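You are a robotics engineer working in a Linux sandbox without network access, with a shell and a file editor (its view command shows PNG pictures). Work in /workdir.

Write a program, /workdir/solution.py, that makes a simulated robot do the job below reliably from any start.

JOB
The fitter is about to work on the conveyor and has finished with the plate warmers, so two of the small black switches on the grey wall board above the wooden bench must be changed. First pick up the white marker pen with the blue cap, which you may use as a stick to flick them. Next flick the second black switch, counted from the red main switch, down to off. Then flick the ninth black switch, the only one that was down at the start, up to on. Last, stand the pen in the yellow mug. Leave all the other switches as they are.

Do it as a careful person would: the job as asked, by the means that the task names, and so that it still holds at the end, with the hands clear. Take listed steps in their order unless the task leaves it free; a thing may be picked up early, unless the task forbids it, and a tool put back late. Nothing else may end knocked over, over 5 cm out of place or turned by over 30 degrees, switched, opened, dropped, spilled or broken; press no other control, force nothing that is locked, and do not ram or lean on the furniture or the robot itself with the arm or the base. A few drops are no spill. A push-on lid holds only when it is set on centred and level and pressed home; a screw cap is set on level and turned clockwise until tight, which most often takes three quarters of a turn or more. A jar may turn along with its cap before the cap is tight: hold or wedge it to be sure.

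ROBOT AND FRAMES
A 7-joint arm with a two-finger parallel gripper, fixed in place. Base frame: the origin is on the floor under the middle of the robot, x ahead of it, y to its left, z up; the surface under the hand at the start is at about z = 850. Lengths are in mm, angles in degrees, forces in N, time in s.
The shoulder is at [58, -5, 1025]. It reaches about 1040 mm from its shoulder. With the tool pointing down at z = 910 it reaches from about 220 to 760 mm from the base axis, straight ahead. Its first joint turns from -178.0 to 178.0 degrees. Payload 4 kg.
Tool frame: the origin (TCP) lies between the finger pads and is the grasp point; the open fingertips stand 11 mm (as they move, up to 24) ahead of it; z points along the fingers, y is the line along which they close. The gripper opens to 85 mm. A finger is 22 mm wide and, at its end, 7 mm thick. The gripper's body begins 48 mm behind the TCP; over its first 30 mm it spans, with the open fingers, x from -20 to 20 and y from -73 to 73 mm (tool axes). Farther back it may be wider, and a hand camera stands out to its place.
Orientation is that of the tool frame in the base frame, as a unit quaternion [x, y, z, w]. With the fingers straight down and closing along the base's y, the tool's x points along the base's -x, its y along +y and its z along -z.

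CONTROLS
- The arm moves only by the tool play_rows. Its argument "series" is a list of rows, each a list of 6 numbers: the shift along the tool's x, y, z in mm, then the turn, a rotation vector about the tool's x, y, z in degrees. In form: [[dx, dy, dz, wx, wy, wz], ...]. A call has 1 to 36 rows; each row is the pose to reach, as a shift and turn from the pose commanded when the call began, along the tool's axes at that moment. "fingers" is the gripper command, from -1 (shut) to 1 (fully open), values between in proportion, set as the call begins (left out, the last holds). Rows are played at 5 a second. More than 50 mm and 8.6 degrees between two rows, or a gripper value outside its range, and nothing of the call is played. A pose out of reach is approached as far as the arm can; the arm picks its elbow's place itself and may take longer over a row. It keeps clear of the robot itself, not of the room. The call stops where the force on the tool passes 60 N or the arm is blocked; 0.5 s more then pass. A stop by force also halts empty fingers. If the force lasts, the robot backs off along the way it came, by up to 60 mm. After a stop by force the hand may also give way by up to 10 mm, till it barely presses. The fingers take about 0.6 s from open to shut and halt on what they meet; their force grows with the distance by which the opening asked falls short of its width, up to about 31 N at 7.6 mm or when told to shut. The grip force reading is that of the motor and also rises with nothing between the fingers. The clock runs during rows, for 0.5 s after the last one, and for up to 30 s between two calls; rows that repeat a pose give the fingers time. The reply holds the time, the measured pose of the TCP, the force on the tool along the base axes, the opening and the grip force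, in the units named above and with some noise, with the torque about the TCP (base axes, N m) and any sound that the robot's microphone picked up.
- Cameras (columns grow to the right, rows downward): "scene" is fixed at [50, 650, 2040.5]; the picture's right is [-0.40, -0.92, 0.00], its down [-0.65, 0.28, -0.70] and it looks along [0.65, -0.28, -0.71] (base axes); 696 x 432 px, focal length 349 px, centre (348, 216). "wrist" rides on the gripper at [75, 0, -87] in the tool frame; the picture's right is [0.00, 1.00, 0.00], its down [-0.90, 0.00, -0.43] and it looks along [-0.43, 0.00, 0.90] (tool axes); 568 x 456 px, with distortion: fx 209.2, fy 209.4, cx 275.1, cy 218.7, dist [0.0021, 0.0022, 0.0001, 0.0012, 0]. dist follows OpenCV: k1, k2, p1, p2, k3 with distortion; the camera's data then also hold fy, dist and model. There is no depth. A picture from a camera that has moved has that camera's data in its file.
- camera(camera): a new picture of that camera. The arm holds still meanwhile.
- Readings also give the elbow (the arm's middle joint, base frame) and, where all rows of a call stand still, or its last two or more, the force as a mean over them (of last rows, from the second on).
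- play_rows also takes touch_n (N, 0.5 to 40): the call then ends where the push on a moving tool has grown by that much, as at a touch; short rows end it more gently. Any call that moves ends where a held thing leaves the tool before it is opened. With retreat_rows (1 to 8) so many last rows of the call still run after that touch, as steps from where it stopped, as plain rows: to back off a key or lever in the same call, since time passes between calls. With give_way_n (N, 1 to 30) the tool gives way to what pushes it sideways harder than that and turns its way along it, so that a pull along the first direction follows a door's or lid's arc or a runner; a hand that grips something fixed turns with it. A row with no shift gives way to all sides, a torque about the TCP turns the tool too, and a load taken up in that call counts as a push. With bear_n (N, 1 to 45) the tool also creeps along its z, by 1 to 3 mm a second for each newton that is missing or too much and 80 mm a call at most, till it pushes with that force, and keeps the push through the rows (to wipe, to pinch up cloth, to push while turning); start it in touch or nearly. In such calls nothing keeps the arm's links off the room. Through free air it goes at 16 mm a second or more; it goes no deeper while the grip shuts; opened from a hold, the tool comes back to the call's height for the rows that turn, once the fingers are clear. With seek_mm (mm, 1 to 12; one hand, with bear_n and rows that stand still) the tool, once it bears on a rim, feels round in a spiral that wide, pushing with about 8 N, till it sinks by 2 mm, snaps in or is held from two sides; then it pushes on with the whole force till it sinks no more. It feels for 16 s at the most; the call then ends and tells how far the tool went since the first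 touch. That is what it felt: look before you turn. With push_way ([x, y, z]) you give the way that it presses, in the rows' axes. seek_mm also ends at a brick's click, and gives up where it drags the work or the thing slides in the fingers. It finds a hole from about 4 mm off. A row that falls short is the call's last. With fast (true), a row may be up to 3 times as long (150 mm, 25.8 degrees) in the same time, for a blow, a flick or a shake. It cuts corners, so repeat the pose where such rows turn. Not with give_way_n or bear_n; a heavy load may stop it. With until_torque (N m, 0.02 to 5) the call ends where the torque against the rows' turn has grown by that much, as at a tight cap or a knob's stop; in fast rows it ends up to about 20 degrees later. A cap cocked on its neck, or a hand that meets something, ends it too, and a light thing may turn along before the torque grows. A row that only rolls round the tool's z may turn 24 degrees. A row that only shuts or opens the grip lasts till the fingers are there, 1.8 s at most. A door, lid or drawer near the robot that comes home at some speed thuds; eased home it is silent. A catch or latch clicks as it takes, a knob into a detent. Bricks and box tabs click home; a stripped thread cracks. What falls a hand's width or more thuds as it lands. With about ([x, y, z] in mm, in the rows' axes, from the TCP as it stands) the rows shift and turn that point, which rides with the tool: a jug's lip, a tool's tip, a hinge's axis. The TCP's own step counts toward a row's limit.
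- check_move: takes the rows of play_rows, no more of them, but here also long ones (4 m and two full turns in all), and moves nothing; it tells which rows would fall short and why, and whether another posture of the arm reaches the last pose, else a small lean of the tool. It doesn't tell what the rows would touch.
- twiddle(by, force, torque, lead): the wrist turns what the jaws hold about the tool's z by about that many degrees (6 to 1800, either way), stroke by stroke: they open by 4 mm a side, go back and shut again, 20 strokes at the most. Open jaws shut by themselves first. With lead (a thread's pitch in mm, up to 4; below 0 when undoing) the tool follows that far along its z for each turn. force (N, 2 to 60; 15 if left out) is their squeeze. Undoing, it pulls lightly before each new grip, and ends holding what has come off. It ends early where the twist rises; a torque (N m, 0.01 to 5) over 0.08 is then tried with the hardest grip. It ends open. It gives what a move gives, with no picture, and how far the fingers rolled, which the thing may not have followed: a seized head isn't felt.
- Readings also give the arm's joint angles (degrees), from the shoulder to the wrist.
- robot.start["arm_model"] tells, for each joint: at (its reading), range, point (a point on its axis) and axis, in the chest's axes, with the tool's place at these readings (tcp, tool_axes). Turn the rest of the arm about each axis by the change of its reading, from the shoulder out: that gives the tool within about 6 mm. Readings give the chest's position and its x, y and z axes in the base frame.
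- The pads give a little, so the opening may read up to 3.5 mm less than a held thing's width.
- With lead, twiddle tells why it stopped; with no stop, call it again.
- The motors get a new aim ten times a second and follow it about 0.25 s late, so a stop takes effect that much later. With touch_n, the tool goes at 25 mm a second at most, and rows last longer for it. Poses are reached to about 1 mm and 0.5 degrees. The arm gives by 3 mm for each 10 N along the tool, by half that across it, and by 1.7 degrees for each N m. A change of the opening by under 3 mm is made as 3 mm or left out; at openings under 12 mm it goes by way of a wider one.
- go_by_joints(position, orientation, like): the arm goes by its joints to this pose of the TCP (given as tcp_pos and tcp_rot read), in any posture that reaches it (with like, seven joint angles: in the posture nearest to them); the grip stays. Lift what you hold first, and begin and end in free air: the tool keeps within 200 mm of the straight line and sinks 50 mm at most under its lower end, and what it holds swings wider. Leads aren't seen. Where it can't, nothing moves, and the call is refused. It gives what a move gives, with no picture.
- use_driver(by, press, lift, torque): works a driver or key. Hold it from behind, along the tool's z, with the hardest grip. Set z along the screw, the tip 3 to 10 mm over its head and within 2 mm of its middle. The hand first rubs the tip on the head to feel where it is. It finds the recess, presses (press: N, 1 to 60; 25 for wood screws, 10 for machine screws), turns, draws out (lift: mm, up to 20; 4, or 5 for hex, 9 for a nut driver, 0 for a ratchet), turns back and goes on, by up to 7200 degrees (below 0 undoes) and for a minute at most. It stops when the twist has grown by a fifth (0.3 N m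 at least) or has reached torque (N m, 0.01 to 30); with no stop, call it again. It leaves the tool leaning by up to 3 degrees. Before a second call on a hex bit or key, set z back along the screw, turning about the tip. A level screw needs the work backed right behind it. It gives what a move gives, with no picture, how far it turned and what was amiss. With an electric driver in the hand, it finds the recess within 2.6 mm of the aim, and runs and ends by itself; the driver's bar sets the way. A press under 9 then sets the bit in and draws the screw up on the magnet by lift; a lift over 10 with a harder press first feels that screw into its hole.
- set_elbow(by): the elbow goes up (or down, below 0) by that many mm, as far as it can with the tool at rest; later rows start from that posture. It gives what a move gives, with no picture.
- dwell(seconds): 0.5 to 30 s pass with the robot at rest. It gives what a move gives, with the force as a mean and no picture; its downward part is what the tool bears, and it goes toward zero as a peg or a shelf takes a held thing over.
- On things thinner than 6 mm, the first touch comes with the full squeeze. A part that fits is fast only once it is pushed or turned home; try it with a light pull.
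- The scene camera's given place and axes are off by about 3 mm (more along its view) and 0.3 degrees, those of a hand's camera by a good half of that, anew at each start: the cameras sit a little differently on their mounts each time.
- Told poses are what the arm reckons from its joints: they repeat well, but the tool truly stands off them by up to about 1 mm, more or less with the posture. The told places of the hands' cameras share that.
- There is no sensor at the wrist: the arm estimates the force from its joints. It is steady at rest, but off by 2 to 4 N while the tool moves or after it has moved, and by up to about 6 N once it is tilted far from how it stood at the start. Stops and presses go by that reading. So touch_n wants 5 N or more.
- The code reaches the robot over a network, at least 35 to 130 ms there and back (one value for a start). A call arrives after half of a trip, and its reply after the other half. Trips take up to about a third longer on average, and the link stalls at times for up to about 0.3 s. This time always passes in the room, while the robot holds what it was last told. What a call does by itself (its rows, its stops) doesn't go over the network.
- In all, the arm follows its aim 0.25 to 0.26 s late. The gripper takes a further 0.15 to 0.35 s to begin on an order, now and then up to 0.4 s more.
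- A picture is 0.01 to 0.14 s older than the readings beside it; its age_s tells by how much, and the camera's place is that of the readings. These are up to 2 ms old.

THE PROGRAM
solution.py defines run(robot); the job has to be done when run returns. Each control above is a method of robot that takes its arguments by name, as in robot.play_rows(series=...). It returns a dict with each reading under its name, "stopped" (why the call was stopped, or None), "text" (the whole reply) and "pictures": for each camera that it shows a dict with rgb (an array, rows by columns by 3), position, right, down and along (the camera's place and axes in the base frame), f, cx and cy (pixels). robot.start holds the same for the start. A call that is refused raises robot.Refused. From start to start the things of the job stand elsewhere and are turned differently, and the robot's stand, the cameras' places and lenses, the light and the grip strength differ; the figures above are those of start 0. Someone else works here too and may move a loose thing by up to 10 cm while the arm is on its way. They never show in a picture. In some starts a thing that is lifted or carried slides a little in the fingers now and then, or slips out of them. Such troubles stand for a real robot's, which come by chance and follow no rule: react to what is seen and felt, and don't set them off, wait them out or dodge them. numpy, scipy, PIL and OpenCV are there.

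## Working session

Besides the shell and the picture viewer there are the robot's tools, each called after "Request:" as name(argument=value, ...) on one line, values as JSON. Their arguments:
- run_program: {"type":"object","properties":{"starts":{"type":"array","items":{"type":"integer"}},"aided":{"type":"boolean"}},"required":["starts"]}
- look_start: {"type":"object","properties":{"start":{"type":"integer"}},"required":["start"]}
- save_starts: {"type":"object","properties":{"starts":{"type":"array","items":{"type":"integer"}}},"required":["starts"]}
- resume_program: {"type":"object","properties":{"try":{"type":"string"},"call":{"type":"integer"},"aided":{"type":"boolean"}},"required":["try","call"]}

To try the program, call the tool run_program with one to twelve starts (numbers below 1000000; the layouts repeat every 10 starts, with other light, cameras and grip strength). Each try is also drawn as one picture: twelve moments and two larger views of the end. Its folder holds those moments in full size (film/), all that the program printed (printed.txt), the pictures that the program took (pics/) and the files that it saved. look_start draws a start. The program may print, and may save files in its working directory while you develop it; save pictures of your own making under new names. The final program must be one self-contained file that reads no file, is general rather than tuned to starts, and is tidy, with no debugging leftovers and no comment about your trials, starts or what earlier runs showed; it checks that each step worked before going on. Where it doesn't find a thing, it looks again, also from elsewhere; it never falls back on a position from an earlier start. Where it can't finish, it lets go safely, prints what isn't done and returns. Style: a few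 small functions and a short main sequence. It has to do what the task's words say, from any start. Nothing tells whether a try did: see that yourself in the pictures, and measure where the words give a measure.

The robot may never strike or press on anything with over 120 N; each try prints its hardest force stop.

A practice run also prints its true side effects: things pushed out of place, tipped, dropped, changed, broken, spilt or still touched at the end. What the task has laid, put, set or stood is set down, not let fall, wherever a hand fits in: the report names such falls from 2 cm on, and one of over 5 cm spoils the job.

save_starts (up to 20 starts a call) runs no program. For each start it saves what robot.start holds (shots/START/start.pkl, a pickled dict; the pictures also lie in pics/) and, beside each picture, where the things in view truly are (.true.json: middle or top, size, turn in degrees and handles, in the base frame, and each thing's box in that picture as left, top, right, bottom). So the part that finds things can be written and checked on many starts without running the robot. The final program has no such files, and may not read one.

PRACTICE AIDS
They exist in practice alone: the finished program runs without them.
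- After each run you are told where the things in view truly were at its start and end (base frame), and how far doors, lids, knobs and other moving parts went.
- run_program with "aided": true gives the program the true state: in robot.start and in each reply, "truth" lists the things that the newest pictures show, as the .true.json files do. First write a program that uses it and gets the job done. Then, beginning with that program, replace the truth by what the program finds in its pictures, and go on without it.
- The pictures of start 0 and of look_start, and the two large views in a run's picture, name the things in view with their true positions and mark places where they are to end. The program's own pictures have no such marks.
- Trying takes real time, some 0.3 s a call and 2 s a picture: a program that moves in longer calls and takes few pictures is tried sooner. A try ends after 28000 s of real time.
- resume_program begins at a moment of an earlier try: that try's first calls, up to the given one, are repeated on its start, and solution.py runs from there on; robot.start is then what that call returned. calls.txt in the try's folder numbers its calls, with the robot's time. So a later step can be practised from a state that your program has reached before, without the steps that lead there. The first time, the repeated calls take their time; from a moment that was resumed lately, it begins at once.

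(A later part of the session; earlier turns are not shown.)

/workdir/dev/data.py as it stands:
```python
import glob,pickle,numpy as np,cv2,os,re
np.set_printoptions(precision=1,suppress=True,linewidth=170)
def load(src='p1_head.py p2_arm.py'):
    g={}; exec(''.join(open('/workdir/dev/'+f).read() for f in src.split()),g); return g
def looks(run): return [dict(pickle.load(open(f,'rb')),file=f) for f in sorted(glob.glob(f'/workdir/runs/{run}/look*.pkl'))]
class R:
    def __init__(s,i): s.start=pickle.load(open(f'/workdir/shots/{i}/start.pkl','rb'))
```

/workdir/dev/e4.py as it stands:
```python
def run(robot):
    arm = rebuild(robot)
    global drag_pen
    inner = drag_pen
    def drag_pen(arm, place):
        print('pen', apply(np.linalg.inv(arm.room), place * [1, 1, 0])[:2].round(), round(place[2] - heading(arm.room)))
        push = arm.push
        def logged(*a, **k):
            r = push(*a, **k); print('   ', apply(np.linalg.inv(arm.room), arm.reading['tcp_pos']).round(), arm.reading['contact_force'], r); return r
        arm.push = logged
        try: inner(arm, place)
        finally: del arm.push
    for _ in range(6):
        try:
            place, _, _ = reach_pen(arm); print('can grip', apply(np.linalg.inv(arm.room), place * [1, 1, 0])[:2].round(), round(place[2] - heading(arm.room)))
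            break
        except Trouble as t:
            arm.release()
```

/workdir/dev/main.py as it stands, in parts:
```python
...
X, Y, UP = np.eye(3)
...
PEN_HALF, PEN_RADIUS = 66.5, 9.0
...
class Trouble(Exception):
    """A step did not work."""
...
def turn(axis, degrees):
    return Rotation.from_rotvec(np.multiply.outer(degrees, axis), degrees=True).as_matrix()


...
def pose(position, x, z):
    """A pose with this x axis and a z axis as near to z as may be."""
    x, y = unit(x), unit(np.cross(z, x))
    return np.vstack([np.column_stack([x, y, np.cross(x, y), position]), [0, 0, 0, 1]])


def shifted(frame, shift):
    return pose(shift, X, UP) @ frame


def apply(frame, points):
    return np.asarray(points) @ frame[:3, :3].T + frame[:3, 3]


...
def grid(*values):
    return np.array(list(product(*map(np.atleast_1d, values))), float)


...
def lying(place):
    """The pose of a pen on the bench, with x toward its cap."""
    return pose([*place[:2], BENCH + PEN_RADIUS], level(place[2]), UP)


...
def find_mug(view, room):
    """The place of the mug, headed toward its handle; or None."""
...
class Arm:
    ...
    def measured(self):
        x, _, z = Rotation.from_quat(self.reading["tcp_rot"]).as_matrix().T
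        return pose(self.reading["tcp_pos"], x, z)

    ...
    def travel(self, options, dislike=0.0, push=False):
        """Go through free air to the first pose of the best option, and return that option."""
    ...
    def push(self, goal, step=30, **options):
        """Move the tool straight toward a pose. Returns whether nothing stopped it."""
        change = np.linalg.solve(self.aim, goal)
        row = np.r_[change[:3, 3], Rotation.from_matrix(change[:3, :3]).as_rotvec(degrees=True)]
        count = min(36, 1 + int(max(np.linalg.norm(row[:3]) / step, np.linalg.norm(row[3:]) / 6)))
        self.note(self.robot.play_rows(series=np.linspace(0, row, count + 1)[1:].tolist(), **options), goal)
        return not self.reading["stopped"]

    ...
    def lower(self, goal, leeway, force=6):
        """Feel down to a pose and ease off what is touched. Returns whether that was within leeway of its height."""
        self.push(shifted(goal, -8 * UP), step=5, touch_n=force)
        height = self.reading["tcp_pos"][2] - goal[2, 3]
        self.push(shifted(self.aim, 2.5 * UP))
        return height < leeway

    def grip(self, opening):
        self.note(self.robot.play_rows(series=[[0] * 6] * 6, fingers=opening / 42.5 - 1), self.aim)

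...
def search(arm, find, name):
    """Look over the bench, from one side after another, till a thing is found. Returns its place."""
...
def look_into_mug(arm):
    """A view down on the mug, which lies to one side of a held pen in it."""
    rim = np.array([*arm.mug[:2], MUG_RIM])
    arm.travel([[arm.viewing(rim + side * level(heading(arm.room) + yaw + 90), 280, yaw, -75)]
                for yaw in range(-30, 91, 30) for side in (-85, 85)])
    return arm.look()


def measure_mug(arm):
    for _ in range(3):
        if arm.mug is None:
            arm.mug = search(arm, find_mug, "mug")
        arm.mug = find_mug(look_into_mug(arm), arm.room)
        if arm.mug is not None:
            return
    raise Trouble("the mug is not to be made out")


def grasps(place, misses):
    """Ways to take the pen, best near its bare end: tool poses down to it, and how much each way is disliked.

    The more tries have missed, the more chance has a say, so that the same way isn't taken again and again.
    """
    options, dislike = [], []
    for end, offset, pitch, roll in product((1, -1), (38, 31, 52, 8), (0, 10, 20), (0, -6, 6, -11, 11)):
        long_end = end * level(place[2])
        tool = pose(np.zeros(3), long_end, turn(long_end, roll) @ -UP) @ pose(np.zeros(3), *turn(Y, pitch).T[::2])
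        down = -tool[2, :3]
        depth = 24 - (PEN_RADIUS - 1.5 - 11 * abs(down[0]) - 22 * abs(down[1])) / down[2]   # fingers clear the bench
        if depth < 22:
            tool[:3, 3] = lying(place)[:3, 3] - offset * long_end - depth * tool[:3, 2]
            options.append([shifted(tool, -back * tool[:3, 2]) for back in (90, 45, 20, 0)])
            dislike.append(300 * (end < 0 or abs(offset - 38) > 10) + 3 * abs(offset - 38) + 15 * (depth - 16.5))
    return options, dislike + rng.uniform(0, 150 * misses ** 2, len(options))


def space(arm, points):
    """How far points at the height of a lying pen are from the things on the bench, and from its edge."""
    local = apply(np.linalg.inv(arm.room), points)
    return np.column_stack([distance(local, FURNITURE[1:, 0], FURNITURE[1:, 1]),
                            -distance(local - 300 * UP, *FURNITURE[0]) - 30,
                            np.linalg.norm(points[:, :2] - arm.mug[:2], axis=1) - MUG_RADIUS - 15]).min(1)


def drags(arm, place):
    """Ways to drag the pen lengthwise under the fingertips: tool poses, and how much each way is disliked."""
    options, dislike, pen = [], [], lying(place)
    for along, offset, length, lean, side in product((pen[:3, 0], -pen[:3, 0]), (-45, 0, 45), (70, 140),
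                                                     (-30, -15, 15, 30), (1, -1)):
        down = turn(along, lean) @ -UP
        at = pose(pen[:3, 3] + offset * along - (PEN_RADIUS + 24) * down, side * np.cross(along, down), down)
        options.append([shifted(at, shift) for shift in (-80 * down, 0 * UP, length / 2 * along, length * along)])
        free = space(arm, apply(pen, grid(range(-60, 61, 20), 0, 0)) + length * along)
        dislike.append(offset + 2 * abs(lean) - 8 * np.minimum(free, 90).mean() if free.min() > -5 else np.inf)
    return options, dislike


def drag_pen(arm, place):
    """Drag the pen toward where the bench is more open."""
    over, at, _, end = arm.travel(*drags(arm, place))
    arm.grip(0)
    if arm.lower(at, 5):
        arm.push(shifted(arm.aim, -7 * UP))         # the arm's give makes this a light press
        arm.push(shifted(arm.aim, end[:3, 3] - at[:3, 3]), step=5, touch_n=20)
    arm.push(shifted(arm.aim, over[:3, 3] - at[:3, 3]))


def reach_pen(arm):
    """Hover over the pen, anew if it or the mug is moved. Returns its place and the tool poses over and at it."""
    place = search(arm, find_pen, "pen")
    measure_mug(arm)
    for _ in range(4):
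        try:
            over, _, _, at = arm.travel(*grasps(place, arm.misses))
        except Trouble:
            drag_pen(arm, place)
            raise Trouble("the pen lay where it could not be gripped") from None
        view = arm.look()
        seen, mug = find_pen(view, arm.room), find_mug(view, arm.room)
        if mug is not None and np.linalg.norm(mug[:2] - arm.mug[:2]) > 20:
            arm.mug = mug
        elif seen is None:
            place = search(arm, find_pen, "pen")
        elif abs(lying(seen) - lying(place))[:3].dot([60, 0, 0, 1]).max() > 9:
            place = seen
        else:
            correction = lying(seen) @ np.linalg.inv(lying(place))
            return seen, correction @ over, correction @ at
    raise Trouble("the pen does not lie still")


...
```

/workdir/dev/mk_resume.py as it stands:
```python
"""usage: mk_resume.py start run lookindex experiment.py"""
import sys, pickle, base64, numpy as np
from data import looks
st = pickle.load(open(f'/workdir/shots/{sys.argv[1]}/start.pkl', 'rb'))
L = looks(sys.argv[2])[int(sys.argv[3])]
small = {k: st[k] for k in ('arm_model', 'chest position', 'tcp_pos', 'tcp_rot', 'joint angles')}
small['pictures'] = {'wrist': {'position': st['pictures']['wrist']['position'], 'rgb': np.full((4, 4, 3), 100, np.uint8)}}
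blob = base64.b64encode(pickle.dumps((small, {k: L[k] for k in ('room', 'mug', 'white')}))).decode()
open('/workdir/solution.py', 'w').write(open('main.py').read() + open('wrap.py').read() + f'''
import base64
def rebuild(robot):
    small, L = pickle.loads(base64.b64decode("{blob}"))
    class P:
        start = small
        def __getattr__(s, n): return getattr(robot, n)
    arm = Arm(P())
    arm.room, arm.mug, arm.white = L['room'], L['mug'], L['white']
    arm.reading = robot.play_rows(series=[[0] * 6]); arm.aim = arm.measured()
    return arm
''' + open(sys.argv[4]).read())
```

Request:
resume_program(try="021_start2016", call=43)

```text
start 2016: the program ran to its end; ended at 315 s after 124 calls; force stops 0; side effects: none; picture: runs/031_start2016/film.png
truly, at the start (base frame, mm): marker pen middle [515.0, -67.0, 859.0], turned 78.0 degrees; conveyor breaker middle [750.0, 284.0, 1443.0], turned to 60.0 degrees (shut 0.0, open 60.0); warmers breaker middle [750.0, -122.0, 1427.0], turned to -0.0 degrees (shut 0.0, open 60.0); mug middle [382.0, 234.0, 896.0], turned 127.0 degrees; standpipe middle [530.0, 295.0, 985.0], turned 0.0 degrees; cold tap middle [699.0, 185.0, 936.0], turned -90.0 degrees; test pump lever middle [680.0, -223.0, 1160.0], turned to -0.0 degrees (shut 0.0, open 30.0); standpipe middle [530.0, 370.0, 985.0], turned 0.0 degrees; water pump pliers middle [360.0, -149.0, 858.0], turned 85.0 degrees; hot tap middle [699.0, 295.0, 936.0], turned -90.0 degrees; cutlery breaker middle [750.0, 52.0, 1443.0], turned to 60.0 degrees (shut 0.0, open 60.0); glasswashers breaker middle [750.0, 110.0, 1443.0], turned to 60.0 degrees (shut 0.0, open 60.0); lift breaker middle [750.0, -6.0, 1443.0], turned to 60.0 degrees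 (shut 0.0, open 60.0); extractor breaker middle [750.0, 168.0, 1443.0], turned to 60.0 degrees (shut 0.0, open 60.0); potwash breaker middle [750.0, -64.0, 1443.0], turned to 60.0 degrees (shut 0.0, open 60.0); standpipe middle [530.0, 445.0, 985.0], turned 0.0 degrees
truly, at the end (base frame, mm): marker pen middle [589.0, -223.0, 860.0], turned -93.0 degrees; conveyor breaker middle [750.0, 284.0, 1443.0], turned to 60.0 degrees (shut 0.0, open 60.0); warmers breaker middle [750.0, -122.0, 1427.0], turned to -0.0 degrees (shut 0.0, open 60.0); mug middle [382.0, 234.0, 896.0], turned 127.0 degrees; water pump pliers middle [360.0, -149.0, 858.0], turned 85.0 degrees; test pump bleed switch middle [589.0, -320.0, 900.0], turned to -0.0 degrees (shut 0.0, open 90.0); test pump lever middle [680.0, -223.0, 1160.0], turned to -0.0 degrees (shut 0.0, open 30.0); tape measure middle [370.0, -400.0, 883.0], turned -60.0 degrees; cold tap middle [699.0, 185.0, 936.0], turned -90.0 degrees
truly, parts that move: conveyor breaker turns from 0 (shut) to 60 (open) degrees: 60 at the start, 60 to 60 on the way, 60 at the end; warmers breaker turns from 0 (shut) to 60 (open) degrees: -0 at the start, -0 to -0 on the way, -0 at the end; test pump lever turns from 0 (shut) to 30 (open) degrees: -0 at the start, -0 to -0 on the way, -0 at the end; cutlery breaker turns from 0 (shut) to 60 (open) degrees: 60 at the start, 60 to 60 on the way, 60 at the end; glasswashers breaker turns from 0 (shut) to 60 (open) degrees: 60 at the start, 60 to 60 on the way, 60 at the end; lift breaker turns from 0 (shut) to 60 (open) degrees: 60 at the start, 60 to 60 on the way, 60 at the end; extractor breaker turns from 0 (shut) to 60 (open) degrees: 60 at the start, 60 to 60 on the way, 60 at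 the end; potwash breaker turns from 0 (shut) to 60 (open) degrees: 60 at the start, 60 to 60 on the way, 60 at the end
pen [-185. -671.] 270
    [-242. -626.  957.] [-1.1, 0.6, 0.9] True
    [-204. -626.  886.] [-2.2, 0.5, 3.1] False
    [-205. -626.  886.] [-1.2, 1.0, 1.2] True
 lower -3.6 True
    [-204. -626.  885.] [-4.2, 2.8, 9.3] True
    [-204. -557.  880.] [-1.6, -1.0, 0.4] True
    [-245. -556.  949.] [-1.5, 0.4, -0.1] True
pen [-182. -662.] 268
    [-237. -614.  957.] [-0.4, 1.7, 1.1] True
    [-198. -616.  886.] [-1.1, 0.0, 2.3] False
    [-199. -616.  887.] [-0.3, 0.0, 0.0] True
 lower -2.7 True
    [-199. -616.  885.] [-1.4, 0.6, 7.6] True
    [-197. -546.  880.] [-0.2, -0.2, 0.1] True
    [-238. -545.  950.] [0.3, 0.5, 1.1] True
pen [-186. -650.] 262
    [-241. -643.  957.] [0.0, 1.9, 0.6] True
    [-204. -649.  886.] [-0.4, 0.3, 2.2] False
    [-205. -647.  888.] [-0.2, 0.9, -0.1] True
 lower -2.2 True
    [-205. -647.  886.] [-3.1, 2.7, 8.7] True
    [-197. -581.  884.] [-4.7, -3.5, 5.7] True
    [-235. -574.  951.] [1.3, 0.8, -0.1] True
pen [-177. -638.] 268
    [-234. -636.  957.] [0.3, 0.5, 1.5] True
    [-197. -637.  886.] [-2.8, 1.1, 1.9] False
    [-197. -637.  888.] [-1.8, 1.0, 0.9] True
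 lower -1.8 True
    [-196. -637.  886.] [-1.7, 1.8, 8.0] True
    [-196. -571.  884.] [-1.6, -3.1, 5.5] True
    [-236. -565.  950.] [0.3, -0.4, -0.3] True
pen [-177. -633.] 268
    [-234. -631.  957.] [-0.2, 1.2, 0.3] True
    [-197. -633.  886.] [-2.1, 0.7, 2.3] False
    [-197. -632.  888.] [-1.3, 0.7, 0.9] True
 lower -2.1 True
    [-197. -632.  886.] [-4.8, 1.8, 9.9] True
    [-195. -565.  885.] [-1.9, -2.1, 4.0] True
    [-235. -561.  950.] [0.6, 0.7, 1.3] True
pen [-177. -630.] 268
    [-233. -628.  956.] [-1.3, 0.8, 1.0] True
    [-197. -630.  886.] [-1.0, 0.9, 3.5] False
    [-197. -629.  888.] [-0.2, 0.9, 2.0] True
 lower -2.0 True
    [-196. -630.  886.] [-2.5, 1.6, 9.2] True
    [-195. -563.  884.] [-2.9, -3.5, 6.8] True
    [-235. -558.  950.] [0.6, 0.1, 0.3] True
```

```bash
cd /workdir/dev; python - <<'E'
s=open('main.py').read()
a=s.index('def drags(arm, place):'); b=s.index('def reach_pen(arm):')
s=s[:a]+'''def drags(arm, place):
    """Ways to slide the pen lengthwise, by its end or else its top: tool poses, and how much each is disliked."""
    options, dislike, pen = [], [], lying(place)
    for along, offset, length, lean, side in product((pen[:3, 0], -pen[:3, 0]), (-82, -40, 0, 45), (80, 160),
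                                                     (-30, -15, 15, 30), (1, -1)):
        down, on_top = turn(along, lean) @ -UP, offset > -PEN_HALF
        at = pose(pen[:3, 3] + offset * along - (24 + on_top * PEN_RADIUS) * down, side * np.cross(along, down), down)
        options.append([shifted(at, shift) for shift in (-80 * down, 0 * UP, length / 2 * along, length * along)])
        free = np.minimum(space(arm, apply(pen, grid(range(-60, 61, 20), 0, 0)) + length * along), 90)
        dislike.append(offset + 150 * on_top + 2 * abs(lean) - 8 * free.mean() if free.min() > -5 else np.inf)
    return options, dislike


def drag_pen(arm, place):
    """Slide the pen with the fingertips toward where the bench is more open."""
    over, at, _, end = arm.travel(*drags(arm, place))
    arm.grip(0)
    if arm.lower(at, 5):
        arm.push(shifted(arm.aim, end[:3, 3] - at[:3, 3]), step=5, bear_n=12, touch_n=25)
    arm.aim = arm.measured()
    arm.push(shifted(arm.aim, over[:3, 3] - at[:3, 3]))


'''+s[b:]
open('main.py','w').write(s)
E
sed -i "s/r = push(\*a, \*\*k); print(/r = push(*a, **k); 'bear_n' in k and print(/" e4.py; python mk_resume.py 2016 021_start2016 8 e4.py
```

```text
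(no output)
```

Request:
resume_program(try="020_start2016", call=42)

```text
start 2016: the program ran to its end; ended at 135 s after 34 calls; force stops 0; side effects: none; picture: runs/032_start2016/film.png
truly, at the start (base frame, mm): marker pen middle [515.0, -67.0, 859.0], turned 78.0 degrees; conveyor breaker middle [750.0, 284.0, 1443.0], turned to 60.0 degrees (shut 0.0, open 60.0); warmers breaker middle [750.0, -122.0, 1427.0], turned to -0.0 degrees (shut 0.0, open 60.0); mug middle [382.0, 234.0, 896.0], turned 127.0 degrees; standpipe middle [530.0, 295.0, 985.0], turned 0.0 degrees; cold tap middle [699.0, 185.0, 936.0], turned -90.0 degrees; test pump lever middle [680.0, -223.0, 1160.0], turned to -0.0 degrees (shut 0.0, open 30.0); standpipe middle [530.0, 370.0, 985.0], turned 0.0 degrees; water pump pliers middle [360.0, -149.0, 858.0], turned 85.0 degrees; hot tap middle [699.0, 295.0, 936.0], turned -90.0 degrees; cutlery breaker middle [750.0, 52.0, 1443.0], turned to 60.0 degrees (shut 0.0, open 60.0); glasswashers breaker middle [750.0, 110.0, 1443.0], turned to 60.0 degrees (shut 0.0, open 60.0); lift breaker middle [750.0, -6.0, 1443.0], turned to 60.0 degrees (shut 0.0, open 60.0); extractor breaker middle [750.0, 168.0, 1443.0], turned to 60.0 degrees (shut 0.0, open 60.0); potwash breaker middle [750.0, -64.0, 1443.0], turned to 60.0 degrees (shut 0.0, open 60.0); standpipe middle [530.0, 445.0, 985.0], turned 0.0 degrees
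truly, at the end (base frame, mm): marker pen middle [580.0, 17.0, 859.0], turned 85.0 degrees; conveyor breaker middle [750.0, 284.0, 1443.0], turned to 60.0 degrees (shut 0.0, open 60.0); warmers breaker middle [750.0, -122.0, 1427.0], turned to -0.0 degrees (shut 0.0, open 60.0); mug middle [382.0, 234.0, 896.0], turned 127.0 degrees; cold tap middle [699.0, 185.0, 936.0], turned -90.0 degrees; standpipe middle [530.0, 295.0, 985.0], turned 0.0 degrees; hot tap middle [699.0, 295.0, 936.0], turned -90.0 degrees; water pump pliers middle [360.0, -149.0, 858.0], turned 85.0 degrees; standpipe middle [530.0, 370.0, 985.0], turned 0.0 degrees; test pump lever middle [680.0, -223.0, 1160.0], turned to -0.0 degrees (shut 0.0, open 30.0); cold tap middle [699.0, 405.0, 936.0], turned -90.0 degrees; standpipe middle [530.0, 445.0, 985.0], turned 0.0 degrees
truly, parts that move: conveyor breaker turns from 0 (shut) to 60 (open) degrees: 60 at the start, 60 to 60 on the way, 60 at the end; warmers breaker turns from 0 (shut) to 60 (open) degrees: -0 at the start, -0 to -0 on the way, -0 at the end; test pump lever turns from 0 (shut) to 30 (open) degrees: -0 at the start, -0 to -0 on the way, -0 at the end; cutlery breaker turns from 0 (shut) to 60 (open) degrees: 60 at the start, 60 to 60 on the way, 60 at the end; glasswashers breaker turns from 0 (shut) to 60 (open) degrees: 60 at the start, 60 to 60 on the way, 60 at the end; lift breaker turns from 0 (shut) to 60 (open) degrees: 60 at the start, 60 to 60 on the way, 60 at the end; extractor breaker turns from 0 (shut) to 60 (open) degrees: 60 at the start, 60 to 60 on the way, 60 at the end; potwash breaker turns from 0 (shut) to 60 (open) degrees: 60 at the start, 60 to 60 on the way, 60 at the end
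pen [-188. -537.] 96
 lower -3.8 True
    [-202. -468.  876.] [-0.3, -8.9, 13.1] True
can grip [-185. -383.] 84
```

Request:
resume_program(try="021_start2016", call=43)

```text
start 2016: the program ran to its end; ended at 127 s after 34 calls; force stops 0; side effects: none; picture: runs/033_start2016/film.png
truly, at the start (base frame, mm): marker pen middle [515.0, -67.0, 859.0], turned 78.0 degrees; conveyor breaker middle [750.0, 284.0, 1443.0], turned to 60.0 degrees (shut 0.0, open 60.0); warmers breaker middle [750.0, -122.0, 1427.0], turned to -0.0 degrees (shut 0.0, open 60.0); mug middle [382.0, 234.0, 896.0], turned 127.0 degrees; standpipe middle [530.0, 295.0, 985.0], turned 0.0 degrees; cold tap middle [699.0, 185.0, 936.0], turned -90.0 degrees; test pump lever middle [680.0, -223.0, 1160.0], turned to -0.0 degrees (shut 0.0, open 30.0); standpipe middle [530.0, 370.0, 985.0], turned 0.0 degrees; water pump pliers middle [360.0, -149.0, 858.0], turned 85.0 degrees; hot tap middle [699.0, 295.0, 936.0], turned -90.0 degrees; cutlery breaker middle [750.0, 52.0, 1443.0], turned to 60.0 degrees (shut 0.0, open 60.0); glasswashers breaker middle [750.0, 110.0, 1443.0], turned to 60.0 degrees (shut 0.0, open 60.0); lift breaker middle [750.0, -6.0, 1443.0], turned to 60.0 degrees (shut 0.0, open 60.0); extractor breaker middle [750.0, 168.0, 1443.0], turned to 60.0 degrees (shut 0.0, open 60.0); potwash breaker middle [750.0, -64.0, 1443.0], turned to 60.0 degrees (shut 0.0, open 60.0); standpipe middle [530.0, 445.0, 985.0], turned 0.0 degrees
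truly, at the end (base frame, mm): marker pen middle [554.0, -232.0, 861.0], turned -122.0 degrees; conveyor breaker middle [750.0, 284.0, 1443.0], turned to 60.0 degrees (shut 0.0, open 60.0); warmers breaker middle [750.0, -122.0, 1427.0], turned to -0.0 degrees (shut 0.0, open 60.0); mug middle [382.0, 234.0, 896.0], turned 127.0 degrees; test pump bleed switch middle [589.0, -320.0, 900.0], turned to -0.0 degrees (shut 0.0, open 90.0); water pump pliers middle [360.0, -149.0, 858.0], turned 85.0 degrees; tape measure middle [370.0, -400.0, 883.0], turned -60.0 degrees; test pump lever middle [680.0, -223.0, 1160.0], turned to -0.0 degrees (shut 0.0, open 30.0)
truly, parts that move: conveyor breaker turns from 0 (shut) to 60 (open) degrees: 60 at the start, 60 to 60 on the way, 60 at the end; warmers breaker turns from 0 (shut) to 60 (open) degrees: -0 at the start, -0 to -0 on the way, -0 at the end; test pump lever turns from 0 (shut) to 30 (open) degrees: -0 at the start, -0 to -0 on the way, -0 at the end; cutlery breaker turns from 0 (shut) to 60 (open) degrees: 60 at the start, 60 to 60 on the way, 60 at the end; glasswashers breaker turns from 0 (shut) to 60 (open) degrees: 60 at the start, 60 to 60 on the way, 60 at the end; lift breaker turns from 0 (shut) to 60 (open) degrees: 60 at the start, 60 to 60 on the way, 60 at the end; extractor breaker turns from 0 (shut) to 60 (open) degrees: 60 at the start, 60 to 60 on the way, 60 at the end; potwash breaker turns from 0 (shut) to 60 (open) degrees: 60 at the start, 60 to 60 on the way, 60 at the end
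pen [-185. -671.] 270
 lower -2.7 True
    [-194. -550.  876.] [-2.7, -4.6, 9.2] True
can grip [-213. -635.] 238
```

```bash
cd /workdir/dev; python - <<'E'
s=open('main.py').read()
a=s.index('def measure_mug(arm):'); b=s.index('def grasps(place, misses):')
s=s[:a]+'''def measure_mug(arm):
    """Measure the mug from above; search for it if it isn't where it was last seen."""
    for attempt in range(3):
        if attempt or arm.mug is None:
            arm.mug = search(arm, find_mug, "mug")
        place = find_mug(look_into_mug(arm), arm.room)
        if place is not None:
            arm.mug = place
            return
    raise Trouble("the mug is not to be made out")


'''+s[b:]
open('main.py','w').write(s)
E
rm -f alt.py; cp main.py old/main_g.py; cp main.py ../solution.py; awk 'length>120{print FILENAME": "FNR}' main.py; python -m pyflakes main.py 2>&1 | head; python -c "import ast;ast.parse(open('/workdir/solution.py').read())"; grep -nE "pickle|open\(|truth|base64" main.py; wc -l main.py; sed -n '/^def measure_mug/,/^def stroke/p' main.py
```

```text
python3.13: No module named pyflakes
867 main.py
def measure_mug(arm):
    """Measure the mug from above; search for it if it isn't where it was last seen."""
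    for attempt in range(3):
        if attempt or arm.mug is None:
            arm.mug = search(arm, find_mug, "mug")
        place = find_mug(look_into_mug(arm), arm.room)
        if place is not None:
            arm.mug = place
            return
    raise Trouble("the mug is not to be made out")


def grasps(place, misses):
    """Ways to take the pen, best near its bare end: tool poses down to it, and how much each way is disliked.

    The more tries have missed, the more chance has a say, so that the same way isn't taken again and again.
    """
    options, dislike = [], []
    for end, offset, pitch, roll in product((1, -1), (38, 31, 52, 8), (0, 10, 20), (0, -6, 6, -11, 11)):
        long_end = end * level(place[2])
        tool = pose(np.zeros(3), long_end, turn(long_end, roll) @ -UP) @ pose(np.zeros(3), *turn(Y, pitch).T[::2])
        down = -tool[2, :3]
        depth = 24 - (PEN_RADIUS - 1.5 - 11 * abs(down[0]) - 22 * abs(down[1])) / down[2]   # fingers clear the bench
        if depth < 22:
            tool[:3, 3] = lying(place)[:3, 3] - offset * long_end - depth * tool[:3, 2]
            options.append([shifted(tool, -back * tool[:3, 2]) for back in (90, 45, 20, 0)])
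            dislike.append(300 * (end < 0 or abs(offset - 38) > 10) + 3 * abs(offset - 38) + 15 * (depth - 16.5))
    return options, dislike + rng.uniform(0, 150 * misses ** 2, len(options))


def space(arm, points):
    """How far points at the height of a lying pen are from the things on the bench, and from its edge."""
    local = apply(np.linalg.inv(arm.room), points)
    return np.column_stack([distance(local, FURNITURE[1:, 0], FURNITURE[1:, 1]),
                            -distance(local - 300 * UP, *FURNITURE[0]) - 30,
                            np.linalg.norm(points[:, :2] - arm.mug[:2], axis=1) - MUG_RADIUS - 15]).min(1)


def drags(arm, place):
    """Ways to slide the pen lengthwise, by its end or else its top: tool poses, and how much each is disliked."""
    options, dislike, pen = [], [], lying(place)
    for along, offset, length, lean, side in product((pen[:3, 0], -pen[:3, 0]), (-82, -40, 0, 45), (80, 160),
                                                     (-30, -15, 15, 30), (1, -1)):
        down, on_top = turn(along, lean) @ -UP, offset > -PEN_HALF
        at = pose(pen[:3, 3] + offset * along - (24 + on_top * PEN_RADIUS) * down, side * np.cross(along, down), down)
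        options.append([shifted(at, shift) for shift in (-80 * down, 0 * UP, length / 2 * along, length * along)])
        free = np.minimum(space(arm, apply(pen, grid(range(-60, 61, 20), 0, 0)) + length * along), 90)
        dislike.append(offset + 150 * on_top + 2 * abs(lean) - 8 * free.mean() if free.min() > -5 else np.inf)
    return options, dislike


def drag_pen(arm, place):
    """Slide the pen with the fingertips toward where the bench is more open."""
    over, at, _, end = arm.travel(*drags(arm, place))
    arm.grip(0)
    if arm.lower(at, 5):
        arm.push(shifted(arm.aim, end[:3, 3] - at[:3, 3]), step=5, bear_n=12, touch_n=25)
    arm.aim = arm.measured()
    arm.push(shifted(arm.aim, over[:3, 3] - at[:3, 3]))


def reach_pen(arm):
    """Hover over the pen, anew if it or the mug is moved. Returns its place and the tool poses over and at it."""
    place = search(arm, find_pen, "pen")
    measure_mug(arm)
    for _ in range(4):
        try:
            over, _, _, at = arm.travel(*grasps(place, arm.misses))
        except Trouble:
            drag_pen(arm, place)
            raise Trouble("the pen lay where it could not be gripped") from None
        view = arm.look()
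        seen, mug = find_pen(view, arm.room), find_mug(view, arm.room)
        if mug is not None and np.linalg.norm(mug[:2] - arm.mug[:2]) > 20:
            arm.mug = mug
        elif seen is None:
            place = search(arm, find_pen, "pen")
        elif abs(lying(seen) - lying(place))[:3].dot([60, 0, 0, 1]).max() > 9:
            place = seen
        else:
            correction = lying(seen) @ np.linalg.inv(lying(place))
            return seen, correction @ over, correction @ at
    raise Trouble("the pen does not lie still")


def pick_pen(arm):
    """Take the pen from the bench by its bare end, unless it is in the hand."""
    if arm.pen is not None:
        return
    arm.release()
    place, over, at = reach_pen(arm)
    try:
        arm.push(shifted(at, -25 * at[:3, 2]), step=5, touch_n=8)
        seen = find_pen(arm.look(), arm.room)
        if seen is None or np.linalg.norm(seen[:2] - place[:2]) > 6 or not arm.lower(at, 3):
            arm.misses += 1
            raise Trouble("the fingers did not get round the pen")
        arm.misses = 0
        arm.grip(0)
        if not 14 < arm.reading["width"] < 27:
            arm.release()
            raise Trouble("the fingers did not close on the pen")
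        held = np.linalg.solve(arm.measured(), lying(place))
        arm.depth = held[2, 3] - held[0, 3] * held[2, 0] / held[0, 0]
        arm.pen = pose(held[:3, 3] * [1, 0, 1], held[:3, 0] * [1, 0, 1] * np.sign(held[0, 0]), UP)
    finally:
        arm.push(over)
    if held[0, 0] < 0:
        raise Trouble("only the pen's cap was within reach")
    check_hold(arm)


def check_hold(arm):
    """Measure how the pen sits in the fingers, and make sure that it is fit to push with."""
    arm.look()
    (along, _, droop), middle = arm.pen[:3, 0], arm.pen[0, 3]
    if not (-0.2 < droop < 0.5 and 18 < middle / along < PEN_HALF - 17):
        raise Trouble("the pen sits badly in the fingers")


def lay_pen_down(arm):
    """Lay the pen where the bench is most open, trailing its low end so that the bench turns it level."""
    spots = apply(arm.room, grid(range(-340, -200, 30), range(-480, -100, 30), BENCH + PEN_RADIUS))
    middle, trail = spots[space(arm, spots).argmax()], 90 if arm.pen[2, 0] > -0.15 else -20
    over, _, at = arm.travel([
        [pose(middle + 16 * UP - arm.pen[0, 3] * along + share * (110 * UP + trail * along), along, -UP)
         for share in (1, 0.5, 0)] for along in level(np.arange(0, 360, 20))])
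    if arm.lower(at, 30, force=15):
        arm.release()
    arm.push(shifted(arm.aim, (over[2, 3] - arm.aim[2, 3]) * UP))


def stroke(arm, number, up):
```

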